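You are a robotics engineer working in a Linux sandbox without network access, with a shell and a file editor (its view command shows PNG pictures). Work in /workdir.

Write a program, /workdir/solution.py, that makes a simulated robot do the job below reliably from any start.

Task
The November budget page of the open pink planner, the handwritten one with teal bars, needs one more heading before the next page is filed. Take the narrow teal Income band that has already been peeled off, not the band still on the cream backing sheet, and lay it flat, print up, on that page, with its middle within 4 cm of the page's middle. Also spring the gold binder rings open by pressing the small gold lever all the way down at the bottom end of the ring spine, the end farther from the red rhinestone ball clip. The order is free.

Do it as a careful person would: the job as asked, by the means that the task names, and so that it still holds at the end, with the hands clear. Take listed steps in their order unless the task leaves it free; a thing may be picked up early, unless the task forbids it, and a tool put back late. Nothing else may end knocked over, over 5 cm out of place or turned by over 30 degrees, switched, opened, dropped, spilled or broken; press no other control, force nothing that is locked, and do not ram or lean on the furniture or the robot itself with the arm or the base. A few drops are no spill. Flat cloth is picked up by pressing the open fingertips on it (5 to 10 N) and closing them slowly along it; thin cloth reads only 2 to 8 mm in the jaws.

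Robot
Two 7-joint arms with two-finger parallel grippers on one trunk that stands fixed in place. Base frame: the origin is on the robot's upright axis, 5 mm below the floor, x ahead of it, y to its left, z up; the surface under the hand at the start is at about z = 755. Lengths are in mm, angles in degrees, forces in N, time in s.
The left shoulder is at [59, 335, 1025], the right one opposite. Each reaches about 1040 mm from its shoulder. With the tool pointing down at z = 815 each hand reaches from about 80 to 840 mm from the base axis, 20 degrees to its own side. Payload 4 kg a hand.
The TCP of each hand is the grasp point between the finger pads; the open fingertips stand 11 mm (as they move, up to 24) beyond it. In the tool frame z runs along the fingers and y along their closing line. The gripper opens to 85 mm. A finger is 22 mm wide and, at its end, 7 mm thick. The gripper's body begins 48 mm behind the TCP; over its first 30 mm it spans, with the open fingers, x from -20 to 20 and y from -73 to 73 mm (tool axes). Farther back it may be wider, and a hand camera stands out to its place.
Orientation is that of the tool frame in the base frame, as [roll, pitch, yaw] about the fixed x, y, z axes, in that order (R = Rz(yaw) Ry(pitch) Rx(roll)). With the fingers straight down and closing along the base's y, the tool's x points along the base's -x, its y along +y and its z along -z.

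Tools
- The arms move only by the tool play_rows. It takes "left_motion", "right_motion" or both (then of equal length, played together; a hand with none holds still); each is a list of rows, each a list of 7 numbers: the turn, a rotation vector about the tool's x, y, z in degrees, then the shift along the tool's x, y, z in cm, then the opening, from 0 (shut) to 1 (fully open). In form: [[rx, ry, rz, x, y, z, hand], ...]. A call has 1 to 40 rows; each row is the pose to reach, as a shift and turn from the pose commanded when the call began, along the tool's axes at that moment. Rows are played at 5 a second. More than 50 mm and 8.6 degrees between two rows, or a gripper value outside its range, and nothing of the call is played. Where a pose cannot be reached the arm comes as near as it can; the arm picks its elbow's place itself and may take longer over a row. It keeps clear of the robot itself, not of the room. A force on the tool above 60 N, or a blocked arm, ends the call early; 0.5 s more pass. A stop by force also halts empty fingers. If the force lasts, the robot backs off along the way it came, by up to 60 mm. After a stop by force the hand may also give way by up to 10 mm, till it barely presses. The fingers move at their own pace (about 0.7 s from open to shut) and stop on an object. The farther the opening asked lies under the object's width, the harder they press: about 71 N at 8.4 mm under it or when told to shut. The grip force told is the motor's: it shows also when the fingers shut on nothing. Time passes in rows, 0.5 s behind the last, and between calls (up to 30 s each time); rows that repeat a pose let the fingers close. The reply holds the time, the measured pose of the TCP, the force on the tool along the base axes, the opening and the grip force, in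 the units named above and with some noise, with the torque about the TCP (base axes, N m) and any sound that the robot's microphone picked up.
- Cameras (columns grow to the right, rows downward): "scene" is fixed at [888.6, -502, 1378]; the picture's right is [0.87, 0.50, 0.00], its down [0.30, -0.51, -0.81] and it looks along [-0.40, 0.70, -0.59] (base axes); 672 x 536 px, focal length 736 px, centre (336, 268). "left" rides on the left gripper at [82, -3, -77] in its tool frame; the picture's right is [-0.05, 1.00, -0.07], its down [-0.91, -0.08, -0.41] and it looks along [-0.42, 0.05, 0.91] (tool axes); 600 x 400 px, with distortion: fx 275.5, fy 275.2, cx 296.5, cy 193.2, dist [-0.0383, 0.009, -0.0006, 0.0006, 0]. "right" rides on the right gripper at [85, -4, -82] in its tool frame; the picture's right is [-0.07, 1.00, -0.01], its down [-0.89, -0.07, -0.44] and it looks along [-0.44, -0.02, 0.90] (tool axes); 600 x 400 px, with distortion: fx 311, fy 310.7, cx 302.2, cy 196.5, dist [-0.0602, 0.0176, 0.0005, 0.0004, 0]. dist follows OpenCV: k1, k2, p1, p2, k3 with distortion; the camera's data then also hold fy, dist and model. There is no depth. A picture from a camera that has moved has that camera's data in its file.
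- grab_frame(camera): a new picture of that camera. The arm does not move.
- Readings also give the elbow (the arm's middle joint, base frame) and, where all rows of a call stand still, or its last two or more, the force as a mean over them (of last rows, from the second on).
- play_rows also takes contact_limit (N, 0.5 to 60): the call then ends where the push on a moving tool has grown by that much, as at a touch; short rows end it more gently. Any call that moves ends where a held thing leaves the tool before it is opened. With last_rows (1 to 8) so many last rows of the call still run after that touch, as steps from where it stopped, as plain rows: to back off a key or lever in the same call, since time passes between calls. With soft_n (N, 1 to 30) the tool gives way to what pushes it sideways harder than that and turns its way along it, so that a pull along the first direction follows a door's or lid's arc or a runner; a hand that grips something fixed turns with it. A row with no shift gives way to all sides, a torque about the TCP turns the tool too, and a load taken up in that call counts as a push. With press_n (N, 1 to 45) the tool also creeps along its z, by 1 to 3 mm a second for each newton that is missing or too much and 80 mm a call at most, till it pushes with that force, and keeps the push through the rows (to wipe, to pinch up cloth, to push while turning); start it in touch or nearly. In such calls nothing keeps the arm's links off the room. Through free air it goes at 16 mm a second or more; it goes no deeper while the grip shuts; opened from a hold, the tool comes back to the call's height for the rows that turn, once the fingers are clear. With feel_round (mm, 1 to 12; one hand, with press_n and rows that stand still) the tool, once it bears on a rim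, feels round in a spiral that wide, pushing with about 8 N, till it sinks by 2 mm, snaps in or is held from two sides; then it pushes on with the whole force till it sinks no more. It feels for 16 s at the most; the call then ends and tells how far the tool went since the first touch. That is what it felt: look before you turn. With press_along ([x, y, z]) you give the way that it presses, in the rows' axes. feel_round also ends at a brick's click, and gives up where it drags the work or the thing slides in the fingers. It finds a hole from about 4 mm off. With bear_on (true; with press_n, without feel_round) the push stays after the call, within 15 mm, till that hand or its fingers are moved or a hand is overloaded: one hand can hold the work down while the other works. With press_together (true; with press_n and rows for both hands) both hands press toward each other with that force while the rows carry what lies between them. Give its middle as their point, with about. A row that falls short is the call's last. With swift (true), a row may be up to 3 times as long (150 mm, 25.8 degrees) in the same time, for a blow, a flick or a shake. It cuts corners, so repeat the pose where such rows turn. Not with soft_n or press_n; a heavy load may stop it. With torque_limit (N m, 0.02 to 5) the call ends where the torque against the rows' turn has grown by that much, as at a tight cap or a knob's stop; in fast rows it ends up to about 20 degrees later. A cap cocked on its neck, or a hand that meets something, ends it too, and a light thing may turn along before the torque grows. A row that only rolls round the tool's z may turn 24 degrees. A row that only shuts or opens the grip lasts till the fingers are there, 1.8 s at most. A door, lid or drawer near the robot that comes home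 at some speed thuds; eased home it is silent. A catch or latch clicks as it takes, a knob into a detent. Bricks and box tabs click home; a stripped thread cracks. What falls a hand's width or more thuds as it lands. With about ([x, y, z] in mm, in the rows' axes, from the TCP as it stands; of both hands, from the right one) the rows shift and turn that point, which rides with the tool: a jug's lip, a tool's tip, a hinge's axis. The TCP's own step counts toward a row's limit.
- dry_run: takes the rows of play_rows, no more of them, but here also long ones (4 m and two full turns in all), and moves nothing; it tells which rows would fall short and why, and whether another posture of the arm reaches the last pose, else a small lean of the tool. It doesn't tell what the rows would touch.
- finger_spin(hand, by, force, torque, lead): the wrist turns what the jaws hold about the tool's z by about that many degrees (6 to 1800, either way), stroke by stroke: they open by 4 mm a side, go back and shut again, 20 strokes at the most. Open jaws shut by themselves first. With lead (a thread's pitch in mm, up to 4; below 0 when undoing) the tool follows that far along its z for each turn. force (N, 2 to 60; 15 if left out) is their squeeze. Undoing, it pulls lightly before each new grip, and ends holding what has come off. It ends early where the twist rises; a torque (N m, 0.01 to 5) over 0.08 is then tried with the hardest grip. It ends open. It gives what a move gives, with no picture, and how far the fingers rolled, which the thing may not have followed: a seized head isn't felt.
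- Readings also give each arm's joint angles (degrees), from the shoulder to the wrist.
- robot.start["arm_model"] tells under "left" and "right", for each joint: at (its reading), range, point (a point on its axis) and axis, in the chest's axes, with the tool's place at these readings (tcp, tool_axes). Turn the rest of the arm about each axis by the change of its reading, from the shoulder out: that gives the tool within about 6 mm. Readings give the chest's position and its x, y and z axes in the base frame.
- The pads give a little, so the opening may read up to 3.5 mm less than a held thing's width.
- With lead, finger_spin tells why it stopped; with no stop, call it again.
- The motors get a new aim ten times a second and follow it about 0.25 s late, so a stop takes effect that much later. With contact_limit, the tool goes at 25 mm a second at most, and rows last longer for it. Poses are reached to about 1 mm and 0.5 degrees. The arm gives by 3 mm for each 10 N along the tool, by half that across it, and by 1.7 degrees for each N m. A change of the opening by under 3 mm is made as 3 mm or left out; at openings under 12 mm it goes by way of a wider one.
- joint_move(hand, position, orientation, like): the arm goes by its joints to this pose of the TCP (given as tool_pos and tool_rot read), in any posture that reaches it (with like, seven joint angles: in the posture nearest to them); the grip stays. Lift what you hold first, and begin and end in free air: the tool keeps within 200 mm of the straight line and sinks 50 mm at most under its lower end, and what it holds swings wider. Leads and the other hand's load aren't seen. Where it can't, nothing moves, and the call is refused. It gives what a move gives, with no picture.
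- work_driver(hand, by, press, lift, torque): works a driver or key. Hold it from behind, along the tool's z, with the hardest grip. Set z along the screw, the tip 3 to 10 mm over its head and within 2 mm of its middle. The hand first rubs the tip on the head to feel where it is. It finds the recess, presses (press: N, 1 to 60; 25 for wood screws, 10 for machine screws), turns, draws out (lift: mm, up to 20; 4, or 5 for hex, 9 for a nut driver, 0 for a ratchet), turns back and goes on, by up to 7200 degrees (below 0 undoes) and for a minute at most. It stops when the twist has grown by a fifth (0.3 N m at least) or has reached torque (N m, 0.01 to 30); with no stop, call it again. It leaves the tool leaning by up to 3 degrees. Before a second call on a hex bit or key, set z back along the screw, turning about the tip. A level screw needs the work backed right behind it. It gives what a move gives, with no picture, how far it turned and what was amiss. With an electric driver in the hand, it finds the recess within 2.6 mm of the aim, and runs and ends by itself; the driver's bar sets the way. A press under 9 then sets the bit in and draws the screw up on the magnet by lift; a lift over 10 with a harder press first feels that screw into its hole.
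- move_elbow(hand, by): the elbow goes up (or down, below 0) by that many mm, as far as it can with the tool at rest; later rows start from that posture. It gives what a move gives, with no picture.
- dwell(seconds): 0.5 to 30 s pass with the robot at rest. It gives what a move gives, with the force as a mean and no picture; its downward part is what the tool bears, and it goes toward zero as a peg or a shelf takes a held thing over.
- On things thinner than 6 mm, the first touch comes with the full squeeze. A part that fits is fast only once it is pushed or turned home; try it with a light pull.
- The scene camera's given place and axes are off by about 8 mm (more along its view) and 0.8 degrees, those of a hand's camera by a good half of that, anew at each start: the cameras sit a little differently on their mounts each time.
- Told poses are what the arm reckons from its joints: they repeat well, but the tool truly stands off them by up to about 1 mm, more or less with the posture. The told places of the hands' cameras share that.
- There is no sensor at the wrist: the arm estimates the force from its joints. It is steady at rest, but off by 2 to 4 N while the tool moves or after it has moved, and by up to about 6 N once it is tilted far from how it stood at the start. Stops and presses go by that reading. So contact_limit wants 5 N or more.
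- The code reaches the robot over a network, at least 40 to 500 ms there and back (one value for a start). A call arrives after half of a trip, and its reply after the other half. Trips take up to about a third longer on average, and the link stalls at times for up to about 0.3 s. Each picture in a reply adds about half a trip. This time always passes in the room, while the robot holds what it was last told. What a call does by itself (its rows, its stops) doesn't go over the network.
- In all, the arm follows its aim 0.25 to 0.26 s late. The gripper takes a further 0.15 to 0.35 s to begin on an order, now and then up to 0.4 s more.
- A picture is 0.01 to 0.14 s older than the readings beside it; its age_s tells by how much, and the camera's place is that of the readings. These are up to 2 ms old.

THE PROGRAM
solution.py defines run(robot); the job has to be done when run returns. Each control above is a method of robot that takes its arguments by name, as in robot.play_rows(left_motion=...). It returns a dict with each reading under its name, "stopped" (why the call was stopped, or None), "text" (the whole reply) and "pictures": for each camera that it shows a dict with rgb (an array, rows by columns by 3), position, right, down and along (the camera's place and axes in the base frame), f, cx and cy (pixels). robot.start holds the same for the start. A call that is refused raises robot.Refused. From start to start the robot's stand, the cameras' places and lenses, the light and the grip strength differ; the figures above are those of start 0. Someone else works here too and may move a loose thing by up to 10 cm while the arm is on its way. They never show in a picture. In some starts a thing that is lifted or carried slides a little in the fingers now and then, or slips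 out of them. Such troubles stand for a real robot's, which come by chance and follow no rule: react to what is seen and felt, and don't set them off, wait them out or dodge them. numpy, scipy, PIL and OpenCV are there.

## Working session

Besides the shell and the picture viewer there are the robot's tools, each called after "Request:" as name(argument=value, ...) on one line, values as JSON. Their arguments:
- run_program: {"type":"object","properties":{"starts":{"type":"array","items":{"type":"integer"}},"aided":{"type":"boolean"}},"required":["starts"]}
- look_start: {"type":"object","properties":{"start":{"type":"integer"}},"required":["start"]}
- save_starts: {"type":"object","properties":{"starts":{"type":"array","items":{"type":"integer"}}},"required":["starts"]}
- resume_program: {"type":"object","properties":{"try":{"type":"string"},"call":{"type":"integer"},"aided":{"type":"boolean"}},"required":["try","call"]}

Start 0 reads:
clock: 0.0
left_tool_pos: [487.8, 238.9, 1062.9]
left_tool_rot: [-179.9, -0.1, -179.9]
left_contact_force: [0.0, 0.0, 0.0]
left_wrist_torque: [0.0, 0.0, 0.0]
left_grip_width: 85.2
left_grasp_force: 0.0
left_joint angles: [-8.8, 20.4, -30.0, 81.3, 10.1, 81.0, 158.7]
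left_elbow: [201.0, 358.1, 1419.8]
right_tool_pos: [445.9, -110.4, 1064.2]
right_tool_rot: [-180.0, 0.0, 180.0]
right_contact_force: [0.0, 0.0, 0.0]
right_wrist_torque: [0.0, 0.0, 0.0]
right_grip_width: 85.2
right_grasp_force: 0.0
right_joint angles: [9.0, 21.4, -30.5, 79.8, 10.8, 81.7, 140.7]
right_elbow: [210.0, -312.9, 1417.8]
chest position: [-0.1, 0.1, 1025.0]
chest axes: [[1.0, 0.0, 0.0], [0.0, 1.0, 0.0], [0.0, 0.0, 1.0]]
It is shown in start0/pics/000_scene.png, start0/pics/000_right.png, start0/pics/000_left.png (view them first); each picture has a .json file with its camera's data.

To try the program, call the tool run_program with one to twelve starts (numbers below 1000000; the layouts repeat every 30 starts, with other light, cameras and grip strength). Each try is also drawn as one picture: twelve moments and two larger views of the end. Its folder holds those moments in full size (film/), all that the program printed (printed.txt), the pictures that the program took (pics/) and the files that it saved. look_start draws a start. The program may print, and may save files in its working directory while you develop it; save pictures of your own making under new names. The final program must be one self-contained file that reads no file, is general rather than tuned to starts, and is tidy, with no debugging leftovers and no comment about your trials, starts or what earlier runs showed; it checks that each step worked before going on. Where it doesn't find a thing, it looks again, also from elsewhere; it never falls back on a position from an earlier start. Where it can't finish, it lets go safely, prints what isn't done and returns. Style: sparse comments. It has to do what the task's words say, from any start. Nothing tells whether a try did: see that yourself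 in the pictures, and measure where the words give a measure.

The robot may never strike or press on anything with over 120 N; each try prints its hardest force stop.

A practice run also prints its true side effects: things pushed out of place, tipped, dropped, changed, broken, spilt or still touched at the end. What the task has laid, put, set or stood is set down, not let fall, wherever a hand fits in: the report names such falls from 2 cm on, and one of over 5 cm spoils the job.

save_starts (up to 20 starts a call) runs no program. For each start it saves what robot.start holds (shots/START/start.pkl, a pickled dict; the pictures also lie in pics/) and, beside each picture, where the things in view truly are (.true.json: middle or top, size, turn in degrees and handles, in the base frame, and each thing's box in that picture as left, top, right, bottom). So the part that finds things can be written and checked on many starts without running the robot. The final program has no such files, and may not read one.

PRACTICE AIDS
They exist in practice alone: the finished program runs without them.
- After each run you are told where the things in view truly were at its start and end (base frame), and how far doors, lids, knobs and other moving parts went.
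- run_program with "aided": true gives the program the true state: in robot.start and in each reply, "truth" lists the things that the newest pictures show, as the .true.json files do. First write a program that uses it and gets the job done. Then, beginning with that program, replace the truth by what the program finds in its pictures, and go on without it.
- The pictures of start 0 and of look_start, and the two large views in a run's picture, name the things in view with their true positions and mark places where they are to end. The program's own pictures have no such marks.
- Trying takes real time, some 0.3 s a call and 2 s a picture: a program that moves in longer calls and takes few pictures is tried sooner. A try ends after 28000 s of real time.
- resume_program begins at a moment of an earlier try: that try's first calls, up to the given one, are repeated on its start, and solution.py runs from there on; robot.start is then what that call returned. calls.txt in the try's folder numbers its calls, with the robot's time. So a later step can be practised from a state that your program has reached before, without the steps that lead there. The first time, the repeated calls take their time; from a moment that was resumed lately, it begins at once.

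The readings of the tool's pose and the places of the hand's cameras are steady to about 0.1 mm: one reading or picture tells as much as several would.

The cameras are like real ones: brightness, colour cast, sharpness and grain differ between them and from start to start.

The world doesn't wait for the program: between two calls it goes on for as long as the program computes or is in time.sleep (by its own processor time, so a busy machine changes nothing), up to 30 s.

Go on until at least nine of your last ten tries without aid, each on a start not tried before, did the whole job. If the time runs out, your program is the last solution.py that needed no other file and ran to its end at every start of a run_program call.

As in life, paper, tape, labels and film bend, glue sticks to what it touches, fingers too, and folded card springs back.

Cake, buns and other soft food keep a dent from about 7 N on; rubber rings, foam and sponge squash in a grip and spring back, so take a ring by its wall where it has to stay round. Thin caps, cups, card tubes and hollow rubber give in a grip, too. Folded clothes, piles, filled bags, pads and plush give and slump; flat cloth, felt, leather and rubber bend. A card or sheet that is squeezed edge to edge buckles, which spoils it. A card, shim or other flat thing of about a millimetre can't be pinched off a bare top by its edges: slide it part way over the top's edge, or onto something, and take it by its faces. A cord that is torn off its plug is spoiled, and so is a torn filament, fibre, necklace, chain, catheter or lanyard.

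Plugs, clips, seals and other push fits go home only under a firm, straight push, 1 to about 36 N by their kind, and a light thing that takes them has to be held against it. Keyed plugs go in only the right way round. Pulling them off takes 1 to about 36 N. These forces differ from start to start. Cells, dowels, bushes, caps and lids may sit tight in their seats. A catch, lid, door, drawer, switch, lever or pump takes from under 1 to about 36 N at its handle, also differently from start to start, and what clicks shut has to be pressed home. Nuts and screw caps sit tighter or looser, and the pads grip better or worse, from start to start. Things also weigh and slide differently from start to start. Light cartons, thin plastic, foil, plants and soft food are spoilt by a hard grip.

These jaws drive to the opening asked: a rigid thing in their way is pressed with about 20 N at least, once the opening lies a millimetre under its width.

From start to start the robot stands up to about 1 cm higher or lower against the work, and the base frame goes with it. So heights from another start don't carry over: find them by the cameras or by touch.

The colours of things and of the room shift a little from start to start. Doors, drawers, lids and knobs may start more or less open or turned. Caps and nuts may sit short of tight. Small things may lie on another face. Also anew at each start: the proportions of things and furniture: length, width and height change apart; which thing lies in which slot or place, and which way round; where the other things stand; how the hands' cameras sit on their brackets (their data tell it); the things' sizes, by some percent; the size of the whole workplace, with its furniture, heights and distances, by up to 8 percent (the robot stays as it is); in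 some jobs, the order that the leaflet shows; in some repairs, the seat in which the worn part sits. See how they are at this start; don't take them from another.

View /workdir/start0/pics/000_scene.png

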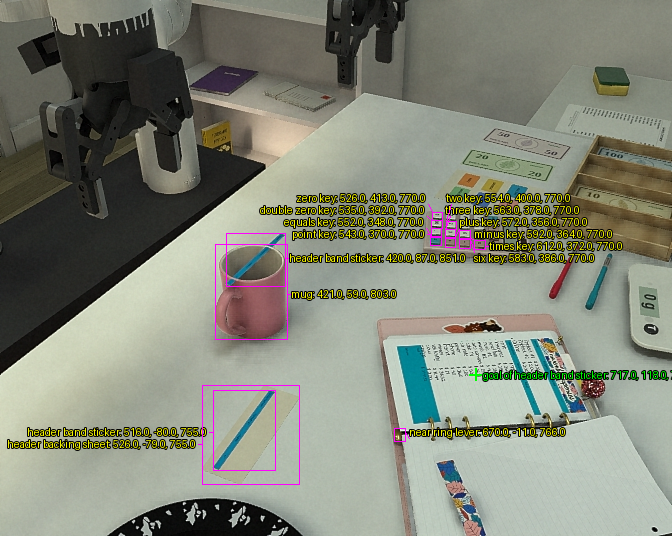

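View /workdir/start0/pics/000_right.png

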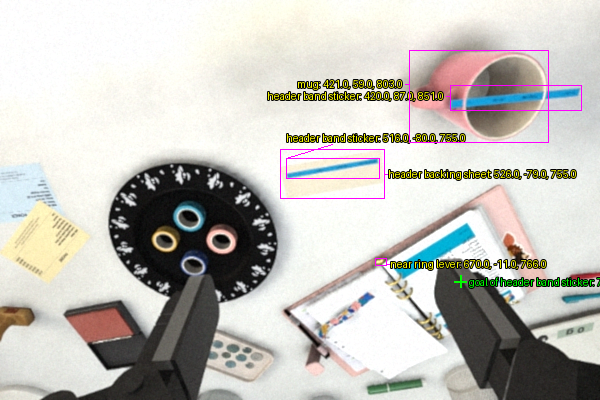

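View /workdir/start0/pics/000_left.png

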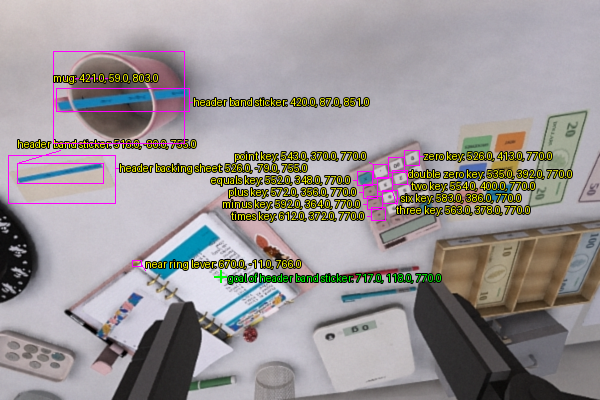

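```bash
cd /workdir; ls -laR . | head -50; for f in start0/pics/*.json; do echo $f; cat $f; echo; done; nproc; python3 -V
```

```text
.:
total 16
drwxr-xr-x  4 agent agent 4096 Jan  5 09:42 .
drwxr-xr-x 22 root  root  4096 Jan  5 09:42 ..
drwxr-xr-x  2 agent agent 4096 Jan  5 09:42 pics
drwxr-xr-x  3 agent agent 4096 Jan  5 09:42 start0

./pics:
total 8
drwxr-xr-x 2 agent agent 4096 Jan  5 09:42 .
drwxr-xr-x 4 agent agent 4096 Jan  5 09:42 ..

./start0:
total 12
drwxr-xr-x 3 agent agent 4096 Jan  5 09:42 .
drwxr-xr-x 4 agent agent 4096 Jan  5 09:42 ..
drwxr-xr-x 2 agent agent 4096 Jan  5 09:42 pics

./start0/pics:
total 1288
drwxr-xr-x 2 agent agent   4096 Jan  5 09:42 .
drwxr-xr-x 3 agent agent   4096 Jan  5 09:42 ..
-rw-r--r-- 1 agent agent    272 Jan  1  1970 000_left.json
-rw-r--r-- 1 agent agent 354193 Jan  1  1970 000_left.png
-rw-r--r-- 1 agent agent    276 Jan  1  1970 000_right.json
-rw-r--r-- 1 agent agent 382779 Jan  1  1970 000_right.png
-rw-r--r-- 1 agent agent    194 Jan  1  1970 000_scene.json
-rw-r--r-- 1 agent agent 556335 Jan  1  1970 000_scene.png
start0/pics/000_left.json
{"position": [405.9, 235.8, 1140.7], "right": [0.0525, 0.996, 0.0719], "down": [0.909, -0.0775, 0.4095], "along": [0.4134, 0.0438, -0.9095], "f": 275.5, "cx": 296.5, "cy": 193.2, "fy": 275.2, "dist": [-0.0383, 0.009, -0.0006, 0.0006, 0], "model": "radial", "age_s": 0.028}
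start0/pics/000_right.json
{"position": [361.3, -115.0, 1146.0], "right": [0.0731, 0.9973, 0.0074], "down": [0.8948, -0.0689, 0.4413], "along": [0.4406, -0.0256, -0.8973], "f": 311.0, "cx": 302.2, "cy": 196.5, "fy": 310.7, "dist": [-0.0602, 0.0176, 0.0005, 0.0004, 0], "model": "radial", "age_s": 0.015}
start0/pics/000_scene.json
{"position": [888.6, -502.0, 1378.0], "right": [0.8657, 0.5005, 0.0], "down": [0.296, -0.512, -0.8064], "along": [-0.4036, 0.6981, -0.5914], "f": 736.3, "cx": 336.0, "cy": 268.0, "age_s": 0.018}
2
Python 3.13.15
```

Request:
save_starts(starts=[0,1,2,3,4,5,6,7,8,9,10,11,12,13,14,15,16,17,18,19])

```text
shots/0: start.pkl, pics/000_scene.true.json, pics/000_right.true.json, pics/000_left.true.json
shots/1: start.pkl, pics/000_scene.true.json, pics/000_right.true.json, pics/000_left.true.json
shots/2: start.pkl, pics/000_scene.true.json, pics/000_right.true.json, pics/000_left.true.json
shots/3: start.pkl, pics/000_scene.true.json, pics/000_right.true.json, pics/000_left.true.json
shots/4: start.pkl, pics/000_scene.true.json, pics/000_right.true.json, pics/000_left.true.json
shots/5: start.pkl, pics/000_scene.true.json, pics/000_right.true.json, pics/000_left.true.json
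shots/6: start.pkl, pics/000_scene.true.json, pics/000_right.true.json, pics/000_left.true.json
shots/7: start.pkl, pics/000_scene.true.json, pics/000_right.true.json, pics/000_left.true.json
shots/8: start.pkl, pics/000_scene.true.json, pics/000_right.true.json, pics/000_left.true.json
shots/9: start.pkl, pics/000_scene.true.json, pics/000_right.true.json, pics/000_left.true.json
shots/10: start.pkl, pics/000_scene.true.json, pics/000_right.true.json, pics/000_left.true.json
shots/11: start.pkl, pics/000_scene.true.json, pics/000_right.true.json, pics/000_left.true.json
shots/12: start.pkl, pics/000_scene.true.json, pics/000_right.true.json, pics/000_left.true.json
shots/13: start.pkl, pics/000_scene.true.json, pics/000_right.true.json, pics/000_left.true.json
shots/14: start.pkl, pics/000_scene.true.json, pics/000_right.true.json, pics/000_left.true.json
shots/15: start.pkl, pics/000_scene.true.json, pics/000_right.true.json, pics/000_left.true.json
shots/16: start.pkl, pics/000_scene.true.json, pics/000_right.true.json, pics/000_left.true.json
shots/17: start.pkl, pics/000_scene.true.json, pics/000_right.true.json, pics/000_left.true.json
shots/18: start.pkl, pics/000_scene.true.json, pics/000_right.true.json, pics/000_left.true.json
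shots/19: start.pkl, pics/000_scene.true.json, pics/000_right.true.json, pics/000_left.true.json
```

Request:
save_starts(starts=[20,21,22,23,24,25,26,27,28,29,30,31,32,33,34,35,36,37,38,39])

```text
shots/20: start.pkl, pics/000_scene.true.json, pics/000_right.true.json, pics/000_left.true.json
shots/21: start.pkl, pics/000_scene.true.json, pics/000_right.true.json, pics/000_left.true.json
shots/22: start.pkl, pics/000_scene.true.json, pics/000_right.true.json, pics/000_left.true.json
shots/23: start.pkl, pics/000_scene.true.json, pics/000_right.true.json, pics/000_left.true.json
shots/24: start.pkl, pics/000_scene.true.json, pics/000_right.true.json, pics/000_left.true.json
shots/25: start.pkl, pics/000_scene.true.json, pics/000_right.true.json, pics/000_left.true.json
shots/26: start.pkl, pics/000_scene.true.json, pics/000_right.true.json, pics/000_left.true.json
shots/27: start.pkl, pics/000_scene.true.json, pics/000_right.true.json, pics/000_left.true.json
shots/28: start.pkl, pics/000_scene.true.json, pics/000_right.true.json, pics/000_left.true.json
shots/29: start.pkl, pics/000_scene.true.json, pics/000_right.true.json, pics/000_left.true.json
shots/30: start.pkl, pics/000_scene.true.json, pics/000_right.true.json, pics/000_left.true.json
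shots/31: start.pkl, pics/000_scene.true.json, pics/000_right.true.json, pics/000_left.true.json
shots/32: start.pkl, pics/000_scene.true.json, pics/000_right.true.json, pics/000_left.true.json
shots/33: start.pkl, pics/000_scene.true.json, pics/000_right.true.json, pics/000_left.true.json
shots/34: start.pkl, pics/000_scene.true.json, pics/000_right.true.json, pics/000_left.true.json
shots/35: start.pkl, pics/000_scene.true.json, pics/000_right.true.json, pics/000_left.true.json
shots/36: start.pkl, pics/000_scene.true.json, pics/000_right.true.json, pics/000_left.true.json
shots/37: start.pkl, pics/000_scene.true.json, pics/000_right.true.json, pics/000_left.true.json
shots/38: start.pkl, pics/000_scene.true.json, pics/000_right.true.json, pics/000_left.true.json
shots/39: start.pkl, pics/000_scene.true.json, pics/000_right.true.json, pics/000_left.true.json
```

```bash
cd /workdir; ls shots/0 shots/0/pics; cat shots/0/pics/000_scene.true.json; echo; python3 -c "
import pickle
d=pickle.load(open('shots/0/start.pkl','rb'))
for k,v in d.items():
    if k=='pictures':
        for c,p in v.items(): print(c,{a:(b if a!='rgb' else b.shape) for a,b in p.items()})
    else: print(k,repr(v))
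"; pip list 2>/dev/null
```

```text
shots/0:
pics
start.pkl

shots/0/pics:
000_left.json
000_left.png
000_left.true.json
000_right.json
000_right.png
000_right.true.json
000_scene.json
000_scene.png
000_scene.true.json
{"time_s": 0.0, "things": [{"name": "header band sticker", "centre": [420.0, 87.0, 851.0], "size": [124.0, 8.0, 0.0], "yaw": -88.0, "tilt": 0, "foot_top_z": [850.0, 851.0], "box": [226, 233, 285, 286]}, {"name": "november page face", "top": [717.0, 118.0, 770.0], "size": [132.0, 200.0], "yaw": -57.0}, {"name": "near ring lever", "centre": [670.0, -11.0, 766.0], "handles": [[669.0, -12.0, 767.0]], "moves": "turns", "axis": [0.54, -0.84, 0.0], "pivot": [677.0, -6.0, 762.0], "now": 0.0, "shut_open": [0.0, 27.0], "box": [394, 428, 405, 441]}, {"name": "header band sticker", "centre": [516.0, -80.0, 755.0], "size": [124.0, 8.0, 0.0], "yaw": -84.0, "tilt": 0, "foot_top_z": [755.0, 755.0], "box": [213, 390, 275, 470]}, {"name": "equals key", "centre": [552.0, 348.0, 770.0], "moves": "slides", "axis": [0.0, 0.0, -1.0], "now": -0.0, "shut_open": [0.0, 2.0], "box": [430, 236, 441, 245]}, {"name": "header backing sheet", "centre": [526.0, -79.0, 755.0], "size": [136.0, 48.0, 0.0], "yaw": -84.0, "tilt": 0, "foot_top_z": [755.0, 755.0], "box": [202, 385, 299, 484]}, {"name": "mug", "centre": [421.0, 59.0, 803.0], "size": [118.0, 80.0, 96.0], "yaw": -88.0, "tilt": 0, "foot_top_z": [755.0, 850.0], "handles": [[423.0, 4.0, 811.0]], "box": [215, 244, 287, 339]}, {"name": "point key", "centre": [543.0, 370.0, 770.0], "moves": "slides", "axis": [0.0, 0.0, -1.0], "now": -0.0, "shut_open": [0.0, 2.0], "box": [431, 228, 441, 237]}, {"name": "plus key", "centre": [572.0, 356.0, 770.0], "moves": "slides", "axis": [0.0, 0.0, -1.0], "now": -0.0, "shut_open": [0.0, 2.0], "box": [445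, 237, 455, 247]}, {"name": "three key", "centre": [563.0, 378.0, 770.0], "moves": "slides", "axis": [0.0, 0.0, -1.0], "now": -0.0, "shut_open": [0.0, 2.0], "box": [445, 229, 455, 238]}, {"name": "double zero key", "centre": [535.0, 392.0, 770.0], "moves": "slides", "axis": [0.0, 0.0, -1.0], "now": -0.0, "shut_open": [0.0, 2.0], "box": [431, 220, 442, 228]}, {"name": "minus key", "centre": [592.0, 364.0, 770.0], "moves": "slides", "axis": [0.0, 0.0, -1.0], "now": -0.0, "shut_open": [0.0, 2.0], "box": [459, 238, 470, 248]}, {"name": "two key", "centre": [554.0, 400.0, 770.0], "moves": "slides", "axis": [0.0, 0.0, -1.0], "now": -0.0, "shut_open": [0.0, 2.0], "box": [446, 221, 456, 229]}, {"name": "six key", "centre": [583.0, 386.0, 770.0], "moves": "slides", "axis": [0.0, 0.0, -1.0], "now": -0.0, "shut_open": [0.0, 2.0], "box": [459, 230, 470, 239]}, {"name": "zero key", "centre": [526.0, 413.0, 770.0], "moves": "slides", "axis": [0.0, 0.0, -1.0], "now": -0.0, "shut_open": [0.0, 2.0], "box": [432, 212, 442, 220]}, {"name": "times key", "centre": [612.0, 372.0, 770.0], "moves": "slides", "axis": [0.0, 0.0, -1.0], "now": -0.0, "shut_open": [0.0, 2.0], "box": [474, 240, 485, 249]}]}
stopped None
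text 'clock: 0.0\nleft_tool_pos: [487.8, 238.9, 1062.9]\nleft_tool_rot: [-179.9, -0.1, -179.9]\nleft_contact_force: [0.0, 0.0, 0.0]\nleft_wrist_torque: [0.0, 0.0, 0.0]\nleft_grip_width: 85.2\nleft_grasp_force: 0.0\nleft_joint angles: [-8.8, 20.4, -30.0, 81.3, 10.1, 81.0, 158.7]\nleft_elbow: [201.0, 358.1, 1419.8]\nright_tool_pos: [445.9, -110.4, 1064.2]\nright_tool_rot: [-180.0, 0.0, 180.0]\nright_contact_force: [0.0, 0.0, 0.0]\nright_wrist_torque: [0.0, 0.0, 0.0]\nright_grip_width: 85.2\nright_grasp_force: 0.0\nright_joint angles: [9.0, 21.4, -30.5, 79.8, 10.8, 81.7, 140.7]\nright_elbow: [210.0, -312.9, 1417.8]\nchest position: [-0.1, 0.1, 1025.0]\nchest axes: [[1.0, 0.0, 0.0], [0.0, 1.0, 0.0], [0.0, 0.0, 1.0]]'
clock 0.0
left_tool_pos [487.8, 238.9, 1062.9]
left_tool_rot [-179.9, -0.1, -179.9]
left_contact_force [0.0, 0.0, 0.0]
left_wrist_torque [0.0, 0.0, 0.0]
left_grip_width 85.2
left_grasp_force 0.0
left_joint angles [-8.8, 20.4, -30.0, 81.3, 10.1, 81.0, 158.7]
left_elbow [201.0, 358.1, 1419.8]
right_tool_pos [445.9, -110.4, 1064.2]
right_tool_rot [-180.0, 0.0, 180.0]
right_contact_force [0.0, 0.0, 0.0]
right_wrist_torque [0.0, 0.0, 0.0]
right_grip_width 85.2
right_grasp_force 0.0
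right_joint angles [9.0, 21.4, -30.5, 79.8, 10.8, 81.7, 140.7]
right_elbow [210.0, -312.9, 1417.8]
chest position [-0.1, 0.1, 1025.0]
chest axes [[1.0, 0.0, 0.0], [0.0, 1.0, 0.0], [0.0, 0.0, 1.0]]
scene {'position': array([ 888.6, -502. , 1378. ]), 'right': array([0.8657, 0.5005, 0.    ]), 'down': array([ 0.296 , -0.512 , -0.8064]), 'along': array([-0.4036,  0.6981, -0.5914]), 'f': 736.3, 'cx': 336.0, 'cy': 268.0, 'age_s': 0.018, 'rgb': (536, 672, 3)}
right {'position': array([ 361.3, -115. , 1146. ]), 'right': array([0.0731, 0.9973, 0.0074]), 'down': array([ 0.8948, -0.0689,  0.4413]), 'along': array([ 0.4406, -0.0256, -0.8973]), 'f': 311.0, 'cx': 302.2, 'cy': 196.5, 'fy': 310.7, 'dist': array([-0.0602,  0.0176,  0.0005,  0.0004,  0.    ]), 'model': 'radial', 'age_s': 0.015, 'rgb': (400, 600, 3)}
left {'position': array([ 405.9,  235.8, 1140.7]), 'right': array([0.0525, 0.996 , 0.0719]), 'down': array([ 0.909 , -0.0775,  0.4095]), 'along': array([ 0.4134,  0.0438, -0.9095]), 'f': 275.5, 'cx': 296.5, 'cy': 193.2, 'fy': 275.2, 'dist': array([-0.0383,  0.009 , -0.0006,  0.0006,  0.    ]), 'model': 'radial', 'age_s': 0.028, 'rgb': (400, 600, 3)}
arm_model {'left': {'at': [-8.84, 20.4, -30.05, 81.29, 10.07, 81.03, 158.73], 'range': [[-175.0, 175.0], [-126.0, 126.0], [-175.0, 175.0], [2.0, 145.0], [-175.0, 175.0], [-117.0, 117.0], [-175.0, 175.0]], 'point': [[60.0, 330.0, -128.4], [59.2, 335.3, 0.0], [130.7, 352.9, 197.2], [201.0, 358.2, 395.5], [390.8, 277.7, 364.0], [488.2, 239.7, 347.5], [488.0, 239.2, 180.0]], 'axis': [[0.0, 0.0, -1.0], [-0.1536, 0.9881, 0.0], [0.3444, 0.0535, 0.9373], [0.3308, 0.9274, -0.1745], [0.9206, -0.3578, -0.1563], [0.362, 0.9322, -0.0019], [-0.001, -0.0017, -1.0]], 'slides': [False, False, False, False, False, False, False], 'tcp': [487.9, 239.0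, 38.0], 'tool_axes': [[-1.0, -0.0009, 0.001], [-0.0009, 1.0, -0.0017], [-0.001, -0.0017, -1.0]]}, 'right': {'at': [8.96, 21.39, -30.52, 79.79, 10.77, 81.73, 140.69], 'range': [[-175.0, 175.0], [-126.0, 126.0], [-175.0, 175.0], [2.0, 145.0], [-175.0, 175.0], [-117.0, 117.0], [-175.0, 175.0]], 'point': [[60.0, -330.0, -128.4], [60.8, -335.3, 0.0], [137.6, -329.7, 195.9], [209.6, -312.7, 393.0], [365.4, -177.2, 364.1], [446.4, -110.6, 348.8], [446.2, -110.5, 181.3]], 'axis': [[0.0, 0.0, 1.0], [-0.1557, 0.9878, 0.0], [-0.3603, -0.0568, -0.9311], [-0.6013, 0.7773, 0.1853], [-0.7658, -0.6267, 0.1442], [-0.6333, 0.7739, 0.0003], [0.0005, 0.0001, 1.0]], 'slides': [False, False, False, False, False, False, False], 'tcp': [446.1, -110.5, 39.3], 'tool_axes': [[-1.0, 0.0003, 0.0005], [0.0003, 1.0, -0.0001], [-0.0005, -0.0001, -1.0]]}}
```

```bash
cd /workdir; mkdir -p dev; cat > dev/mont.py <<'E'
import sys,cv2,numpy as np
def mont(ims,cols,out,scale=1):
    h=max(i.shape[0] for i in ims);w=max(i.shape[1] for i in ims)
    rows=(len(ims)+cols-1)//cols
    M=np.zeros((rows*h,cols*w,3),np.uint8)
    for k,i in enumerate(ims):
        M[k//cols*h:k//cols*h+i.shape[0],k%cols*w:k%cols*w+i.shape[1]]=i
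    if scale!=1:M=cv2.resize(M,None,fx=scale,fy=scale,interpolation=cv2.INTER_AREA if scale<1 else cv2.INTER_CUBIC)
    cv2.imwrite(out,M)
if __name__=='__main__':
  for g in range(5):
    ims=[]
    for s in range(g*6,g*6+6):
        i=cv2.imread(f'shots/{s}/pics/000_scene.png');cv2.putText(i,str(s),(5,25),0,0.8,(0,255,255),2);ims.append(i)
    mont(ims,3,f'dev/sc{g}.png')
E
python3 dev/mont.py
```

```text
(no output)
```

View /workdir/dev/sc0.png

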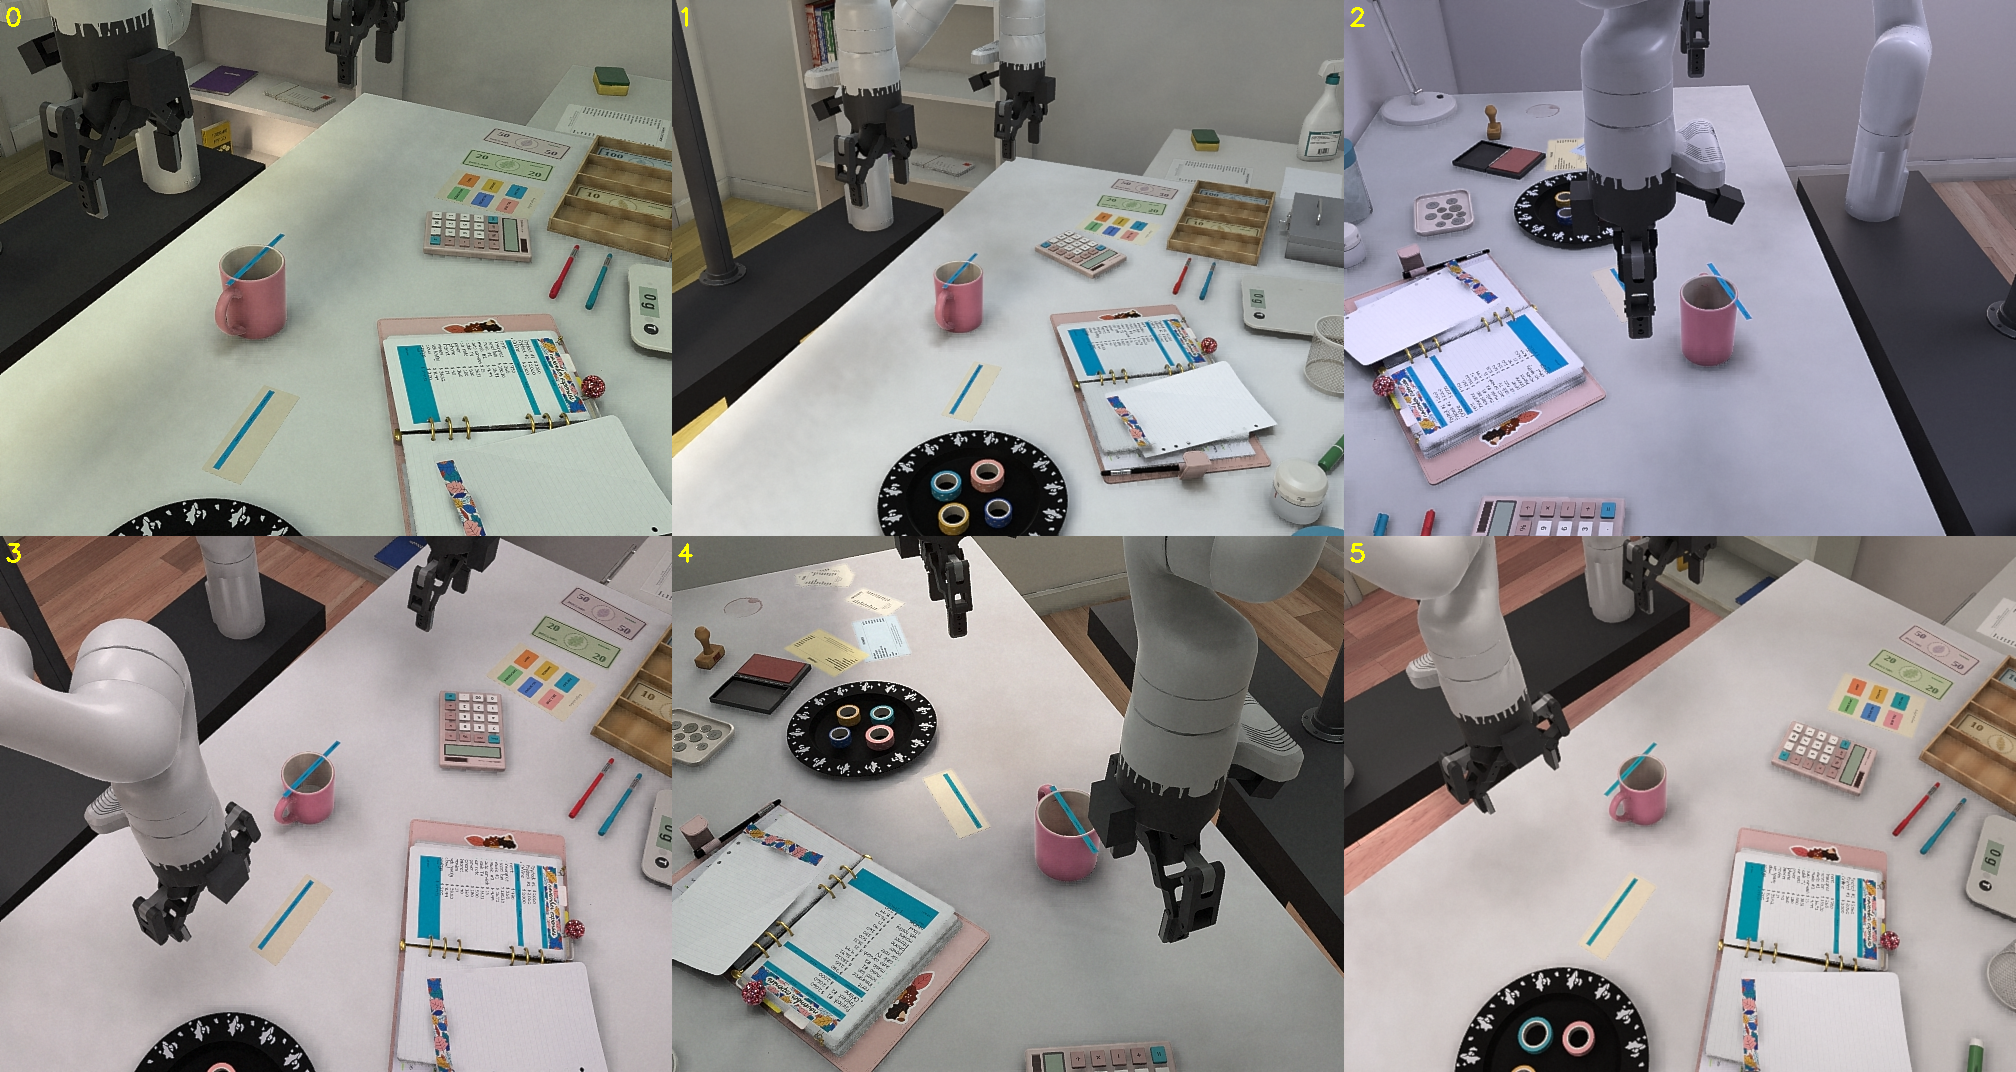

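View /workdir/dev/sc1.png

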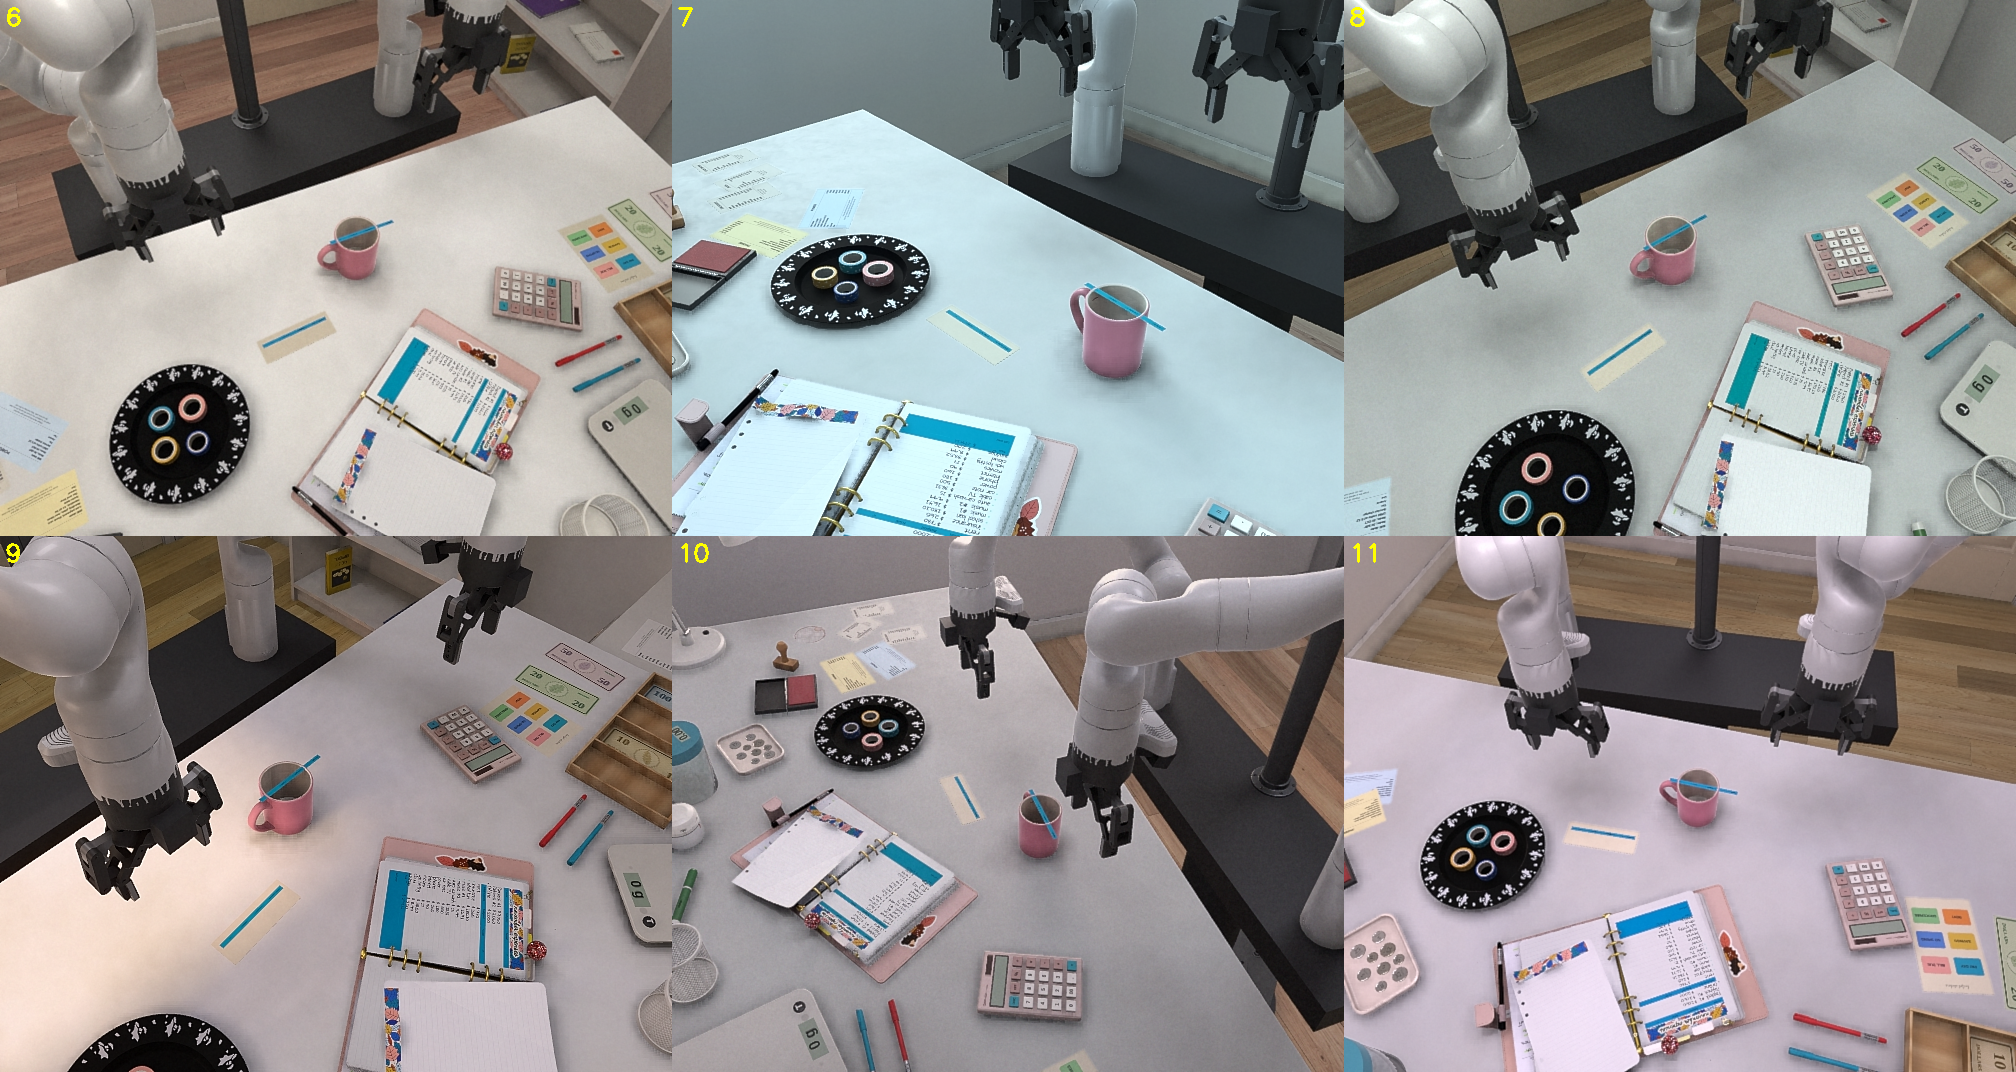

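```bash
cd /workdir; cat > dev/tr.py <<'E'
import json,pickle
def truth(s):
    T={}
    for c in ('scene','left','right'):
        for t in json.load(open(f'/workdir/shots/{s}/pics/000_{c}.true.json'))['things']:
            n=t['name']
            if n=='header band sticker':
                n+=str(t['centre'])
            T[n]=t
    b=sorted([T.pop(k) for k in list(T) if k.startswith('header band sticker')],key=lambda t:-t['centre'][2])
    T['band']=b[0]
    if len(b)>1:T['band2']=b[1]
    return T
def start(s): return pickle.load(open(f'/workdir/shots/{s}/start.pkl','rb'))
if __name__=='__main__':
  names=set()
  for s in range(40):
    T=truth(s);names|=set(T)
    b=T['band'];m=T.get('mug',{});p=T.get('november page face',{});l=T.get('near ring lever',{})
    I=lambda v:[int(x) for x in v] if v else None
    print(s,'band',I(b['centre']),I(b['size'][:2]),int(b['yaw']),b['tilt'],'mug',I(m.get('centre')),I(m.get('size')),m.get('yaw'),'pg',I(p.get('top')),I(p.get('size')),p.get('yaw'),'lev',I(l.get('centre')),l.get('shut_open',[0,0])[1])
  print(names)
E
python3 dev/tr.py
```

```text
0 band [420, 87, 851] [124, 8] -88 0 mug [421, 59, 803] [118, 80, 96] -88.0 pg [717, 118, 770] [132, 200] -57.0 lev [670, -11, 766] 27.0
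1 band [456, 80, 857] [124, 8] -84 0 mug [459, 51, 807] [121, 82, 99] -84.0 pg [750, 130, 773] [132, 200] -53.0 lev [713, -2, 769] 27.0
2 band [388, 19, 854] [124, 8] -74 0 mug None None None pg [712, 47, 767] [132, 200] -60.0 lev [659, -80, 762] 27.0
3 band [428, 84, 846] [124, 8] -92 0 mug None None None pg [726, 93, 772] [132, 200] -61.0 lev [670, -32, 767] 27.0
4 band [448, 129, 831] [124, 8] -86 0 mug None None None pg [743, 170, 756] [132, 200] -55.0 lev [701, 39, 752] 27.0
5 band [490, 8, 855] [124, 8] -80 0 mug [508, -3, 807] [107, 72, 96] -87.0 pg [803, 59, 775] [132, 200] -56.0 lev [759, -71, 770] 27.0
6 band [441, 31, 852] [124, 8] -94 0 mug [439, 3, 803] [118, 79, 99] -94.0 pg [739, 33, 769] [132, 200] -63.0 lev [680, -91, 764] 27.0
7 band [513, 48, 843] [124, 8] -96 0 mug [510, 21, 797] [113, 76, 92] -96.0 pg [811, 36, 766] [132, 200] -65.0 lev [747, -85, 762] 27.0
8 band [472, 120, 846] [124, 8] -83 0 mug [475, 91, 799] [123, 83, 93] -83.0 pg [765, 176, 769] [132, 200] -52.0 lev [730, 43, 764] 27.0
9 band [420, 78, 834] [124, 8] -90 0 mug None None None pg [718, 97, 762] [132, 200] -59.0 lev [666, -31, 757] 27.0
10 band [455, 11, 841] [124, 8] -91 0 mug [454, -16, 794] [111, 75, 93] -91.0 pg [753, 26, 763] [132, 200] -60.0 lev [700, -100, 759] 27.0
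11 band [466, 75, 847] [124, 8] -94 0 mug [464, 48, 803] [112, 75, 88] -94.0 pg [764, 74, 774] [132, 200] -63.0 lev [704, -50, 770] 27.0
12 band [483, -37, 844] [124, 8] -96 0 mug [481, -64, 800] [113, 76, 88] -96.0 pg [782, -45, 771] [132, 200] -65.0 lev [719, -167, 767] 27.0
13 band [472, -17, 844] [124, 8] -80 0 mug [483, -33, 794] [110, 74, 100] -95.0 pg [784, -12, 760] [132, 200] -64.0 lev [722, -134, 755] 27.0
14 band [455, 50, 836] [124, 8] -93 0 mug None None None pg [754, 55, 762] [132, 200] -62.0 lev [697, -69, 758] 27.0
15 band [489, 50, 854] [124, 8] -106 0 mug [483, 18, 804] [119, 80, 99] -97.0 pg [785, 32, 770] [132, 200] -66.0 lev [719, -89, 766] 27.0
16 band [455, 57, 838] [124, 8] -88 0 mug [456, 31, 793] [107, 72, 91] -88.0 pg [752, 86, 763] [132, 200] -57.0 lev [705, -42, 758] 27.0
17 band [528, 61, 851] [124, 8] -95 0 mug [526, 34, 805] [114, 77, 91] -95.0 pg [826, 57, 775] [132, 200] -64.0 lev [765, -66, 770] 27.0
18 band [472, 87, 846] [124, 8] -90 0 mug [472, 59, 795] [118, 80, 103] -90.0 pg [770, 107, 759] [132, 200] -59.0 lev [719, -20, 755] 27.0
19 band [509, 41, 851] [124, 8] -85 0 mug [512, 12, 805] [122, 82, 92] -85.0 pg [803, 89, 775] [132, 200] -54.0 lev [765, -43, 771] 27.0
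20 band [522, 55, 839] [124, 8] -96 0 mug None None None pg [799, 81, 762] [132, 200] -57.0 lev [753, -48, 757] 27.0
21 band [533, 23, 844] [124, 8] -85 0 mug None None None pg [828, 69, 770] [132, 200] -54.0 lev [789, -63, 766] 27.0
22 band [475, 4, 854] [124, 8] -92 0 mug None None None pg [773, 14, 767] [132, 200] -61.0 lev [718, -111, 763] 27.0
23 band [514, -19, 859] [124, 8] -108 0 mug [482, -61, 808] [125, 84, 101] -97.0 pg [784, -46, 772] [132, 200] -66.0 lev [719, -166, 768] 27.0
24 band [494, 89, 845] [124, 8] -91 0 mug None None None pg [792, 107, 771] [132, 200] -60.0 lev [740, -20, 767] 27.0
25 band [455, 33, 835] [124, 8] -95 0 mug None None None pg [753, 28, 757] [132, 200] -64.0 lev [692, -95, 752] 27.0
26 band [504, 43, 846] [124, 8] -97 0 mug [495, 9, 795] [117, 79, 102] -96.0 pg [797, 26, 759] [132, 200] -65.0 lev [733, -96, 755] 27.0
27 band [487, 31, 835] [124, 8] -90 0 mug None None None pg [785, 53, 760] [132, 200] -59.0 lev [735, -75, 755] 27.0
28 band [430, 75, 837] [124, 8] -77 0 mug None None None pg [737, 138, 756] [132, 200] -55.0 lev [695, 8, 752] 27.0
29 band [499, 57, 851] [124, 8] -96 0 mug None None None pg [791, 61, 766] [132, 200] -63.0 lev [731, -63, 762] 27.0
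30 band [420, 87, 851] [124, 8] -88 0 mug [421, 59, 803] [118, 80, 96] -88.0 pg [717, 117, 770] [132, 200] -57.0 lev [670, -12, 766] 27.0
31 band [456, 80, 857] [124, 8] -84 0 mug None None None pg [750, 130, 773] [132, 200] -53.0 lev [713, -2, 769] 27.0
32 band [388, 19, 854] [124, 8] -74 0 mug None None None pg [712, 47, 767] [132, 200] -60.0 lev [659, -80, 762] 27.0
33 band [428, 84, 846] [124, 8] -92 0 mug None None None pg [726, 93, 772] [132, 200] -61.0 lev [670, -32, 767] 27.0
34 band [448, 129, 831] [124, 8] -86 0 mug None None None pg [743, 170, 756] [132, 200] -55.0 lev [701, 39, 752] 27.0
35 band [490, 8, 855] [124, 8] -80 0 mug None None None pg [803, 59, 775] [132, 200] -56.0 lev [759, -71, 770] 27.0
36 band [441, 31, 852] [124, 8] -94 0 mug None None None pg [739, 33, 769] [132, 200] -63.0 lev [680, -91, 764] 27.0
37 band [513, 48, 843] [124, 8] -96 0 mug [510, 21, 797] [113, 76, 92] -96.0 pg [811, 36, 766] [132, 200] -65.0 lev [747, -86, 762] 27.0
38 band [472, 120, 846] [124, 8] -83 0 mug [475, 91, 799] [123, 83, 93] -83.0 pg [765, 175, 769] [132, 200] -52.0 lev [730, 43, 764] 27.0
39 band [420, 78, 834] [124, 8] -90 0 mug None None None pg [718, 97, 762] [132, 200] -59.0 lev [666, -31, 757] 27.0
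{'band2', 'minus key', 'equals key', 'two key', 'one key', 'six key', 'header backing sheet', 'zero key', 'divide key', 'seven key', 'clear key', 'off key', 'five key', 'head bend of the punched page', 'washi tape roll', 'patterned tray', 'plus key', 'double zero key', 'three key', 'leaf strip first bend', 'calculator', 'mug', 'nine key', 'percent key', 'band', 'leaf sticker strip', 'eight key', 'four key', 'november page face', 'near ring lever', 'leaf strip second bend', 'point key', 'times key'}
```

```bash
cd /workdir; cat > dev/m2.py <<'E'
import sys;sys.path.insert(0,'dev')
from mont import *;from tr import *
def proj(p,X):
    d=np.array(X,float)-p['position'];x=d@p['right']/(d@p['along']);y=d@p['down']/(d@p['along'])
    if 'dist' in p:
        r=x*x+y*y;k=1+p['dist'][0]*r+p['dist'][1]*r*r;x*=k;y*=k
    return p['cx']+p['f']*x,p['cy']+p['f']*y
ims=[]
for s in range(30):
    p=start(s)['pictures']['scene'];T=truth(s)
    u,v=proj(p,np.array(T['band']['centre'])-[0,0,25])
    i=cv2.getRectSubPix(p['rgb'][...,::-1].copy(),(130,130),(u,v));i=cv2.resize(i,None,fx=2.3,fy=2.3,interpolation=cv2.INTER_CUBIC)
    cv2.putText(i,str(s),(5,25),0,0.8,(0,255,255),2);ims.append(i)
mont(ims,6,'dev/a.png')
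ims=[]
for s in (2,5,13,20,23,28):
  for c in ('right','left'):
    i=start(s)['pictures'][c]['rgb'][...,::-1].copy();cv2.putText(i,str(s)+c,(5,25),0,0.8,(0,0,255),2);ims.append(i)
mont(ims,4,'dev/b.png',0.8)
for s in range(0,40,3):
    d=start(s)
    print(s,d['left_tool_pos'],d['right_tool_pos'],d['pictures']['scene']['position'],[ (d['pictures'][c]['f'],d['pictures'][c]['rgb'].shape[:2]) for c in d['pictures']], d['pictures']['left']['position']-d['left_tool_pos'],d['pictures']['left']['along'])
E
python3 dev/m2.py
```

```text
0 [487.8, 238.9, 1062.9] [445.9, -110.4, 1064.2] [ 888.6 -502.  1378. ] [(736.3, (536, 672)), (311.0, (400, 600)), (275.5, (400, 600))] [-81.9  -3.1  77.8] [ 0.4134  0.0438 -0.9095]
3 [482.1, 313.4, 1016.7] [510.4, -186.0, 993.5] [ 785.6 -321.6 1602.4] [(651.5, (536, 672)), (325.2, (400, 600)), (308.3, (400, 600))] [-78.6   0.6  83.2] [ 0.4662  0.0663 -0.8822]
6 [416.2, 195.3, 1074.5] [476.5, -261.7, 1056.8] [ 927.5 -267.5 1596.4] [(521.6, (536, 672)), (303.5, (400, 600)), (306.8, (400, 600))] [-76.2   0.9  79.3] [ 0.4769 -0.011  -0.8788]
9 [535.0, 326.6, 1010.3] [510.5, -185.7, 998.2] [ 872.4 -333.2 1536.4] [(615.3, (536, 672)), (286.4, (400, 600)), (281.1, (400, 600))] [-83.6  -4.4  81.7] [ 0.3904 -0.0506 -0.9193]
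12 [433.2, 155.1, 1089.5] [482.8, -248.6, 1055.4] [ 717.6 -711.3 1404.3] [(736.3, (536, 672)), (296.7, (400, 600)), (264.6, (400, 600))] [-75.9   1.9  79.6] [ 0.4741 -0.0047 -0.8804]
15 [406.0, 215.2, 1088.2] [486.7, -241.8, 1025.2] [ 992.4 -384.  1522.7] [(550.2, (536, 672)), (278.8, (400, 600)), (308.7, (400, 600))] [-76.2  -3.5  81.8] [ 0.4403  0.0118 -0.8978]
18 [461.2, 287.7, 1088.0] [519.8, -158.0, 1037.3] [1038.2  429.1 1479.3] [(660.1, (536, 672)), (296.0, (400, 600)), (300.6, (400, 600))] [-76.1  -2.3  78.1] [ 0.479   0.0279 -0.8773]
21 [498.0, 218.1, 988.4] [508.8, -192.2, 1001.8] [1040.5 -234.7 1587.3] [(535.2, (536, 672)), (299.7, (400, 600)), (270.6, (400, 600))] [-79.1   1.3  76.6] [ 0.4655  0.0357 -0.8843]
24 [536.9, 303.1, 1012.6] [529.7, -117.7, 1027.5] [ 999.9  382.2 1578.2] [(670.7, (536, 672)), (295.6, (400, 600)), (342.1, (400, 600))] [-79.5   0.3  81.9] [ 0.4283 -0.0162 -0.9036]
27 [481.2, 251.9, 1023.5] [505.8, -198.9, 1056.0] [1048.7  414.7 1467. ] [(714.9, (536, 672)), (298.6, (400, 600)), (288.7, (400, 600))] [-85.    5.8  80.5] [ 0.4057 -0.0092 -0.914 ]
30 [451.3, 301.7, 1082.5] [446.9, -107.4, 1086.0] [ 952.7 -133.2 1584.3] [(523.5, (536, 672)), (341.0, (400, 600)), (307.8, (400, 600))] [-77.8   3.5  82.7] [ 0.4019  0.0666 -0.9132]
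33 [550.6, 352.5, 1019.3] [439.9, -133.3, 1071.9] [ 809.6 -351.6 1557.3] [(677.4, (536, 672)), (283.8, (400, 600)), (337.0, (400, 600))] [-80.9   0.8  80.8] [ 0.4951 -0.0187 -0.8687]
36 [490.5, 233.5, 1013.9] [479.1, -255.6, 1068.0] [ 754.5  615.7 1393.9] [(689.5, (536, 672)), (307.2, (400, 600)), (306.7, (400, 600))] [-74.9  -2.6  79. ] [ 0.4805 -0.0162 -0.8768]
39 [552.4, 295.9, 988.9] [518.4, -162.4, 1016.0] [ 136.7  431.9 1560.2] [(736.3, (536, 672)), (291.0, (400, 600)), (265.2, (400, 600))] [-81.8  -0.5  82.4] [ 0.3956 -0.0398 -0.9176]
```

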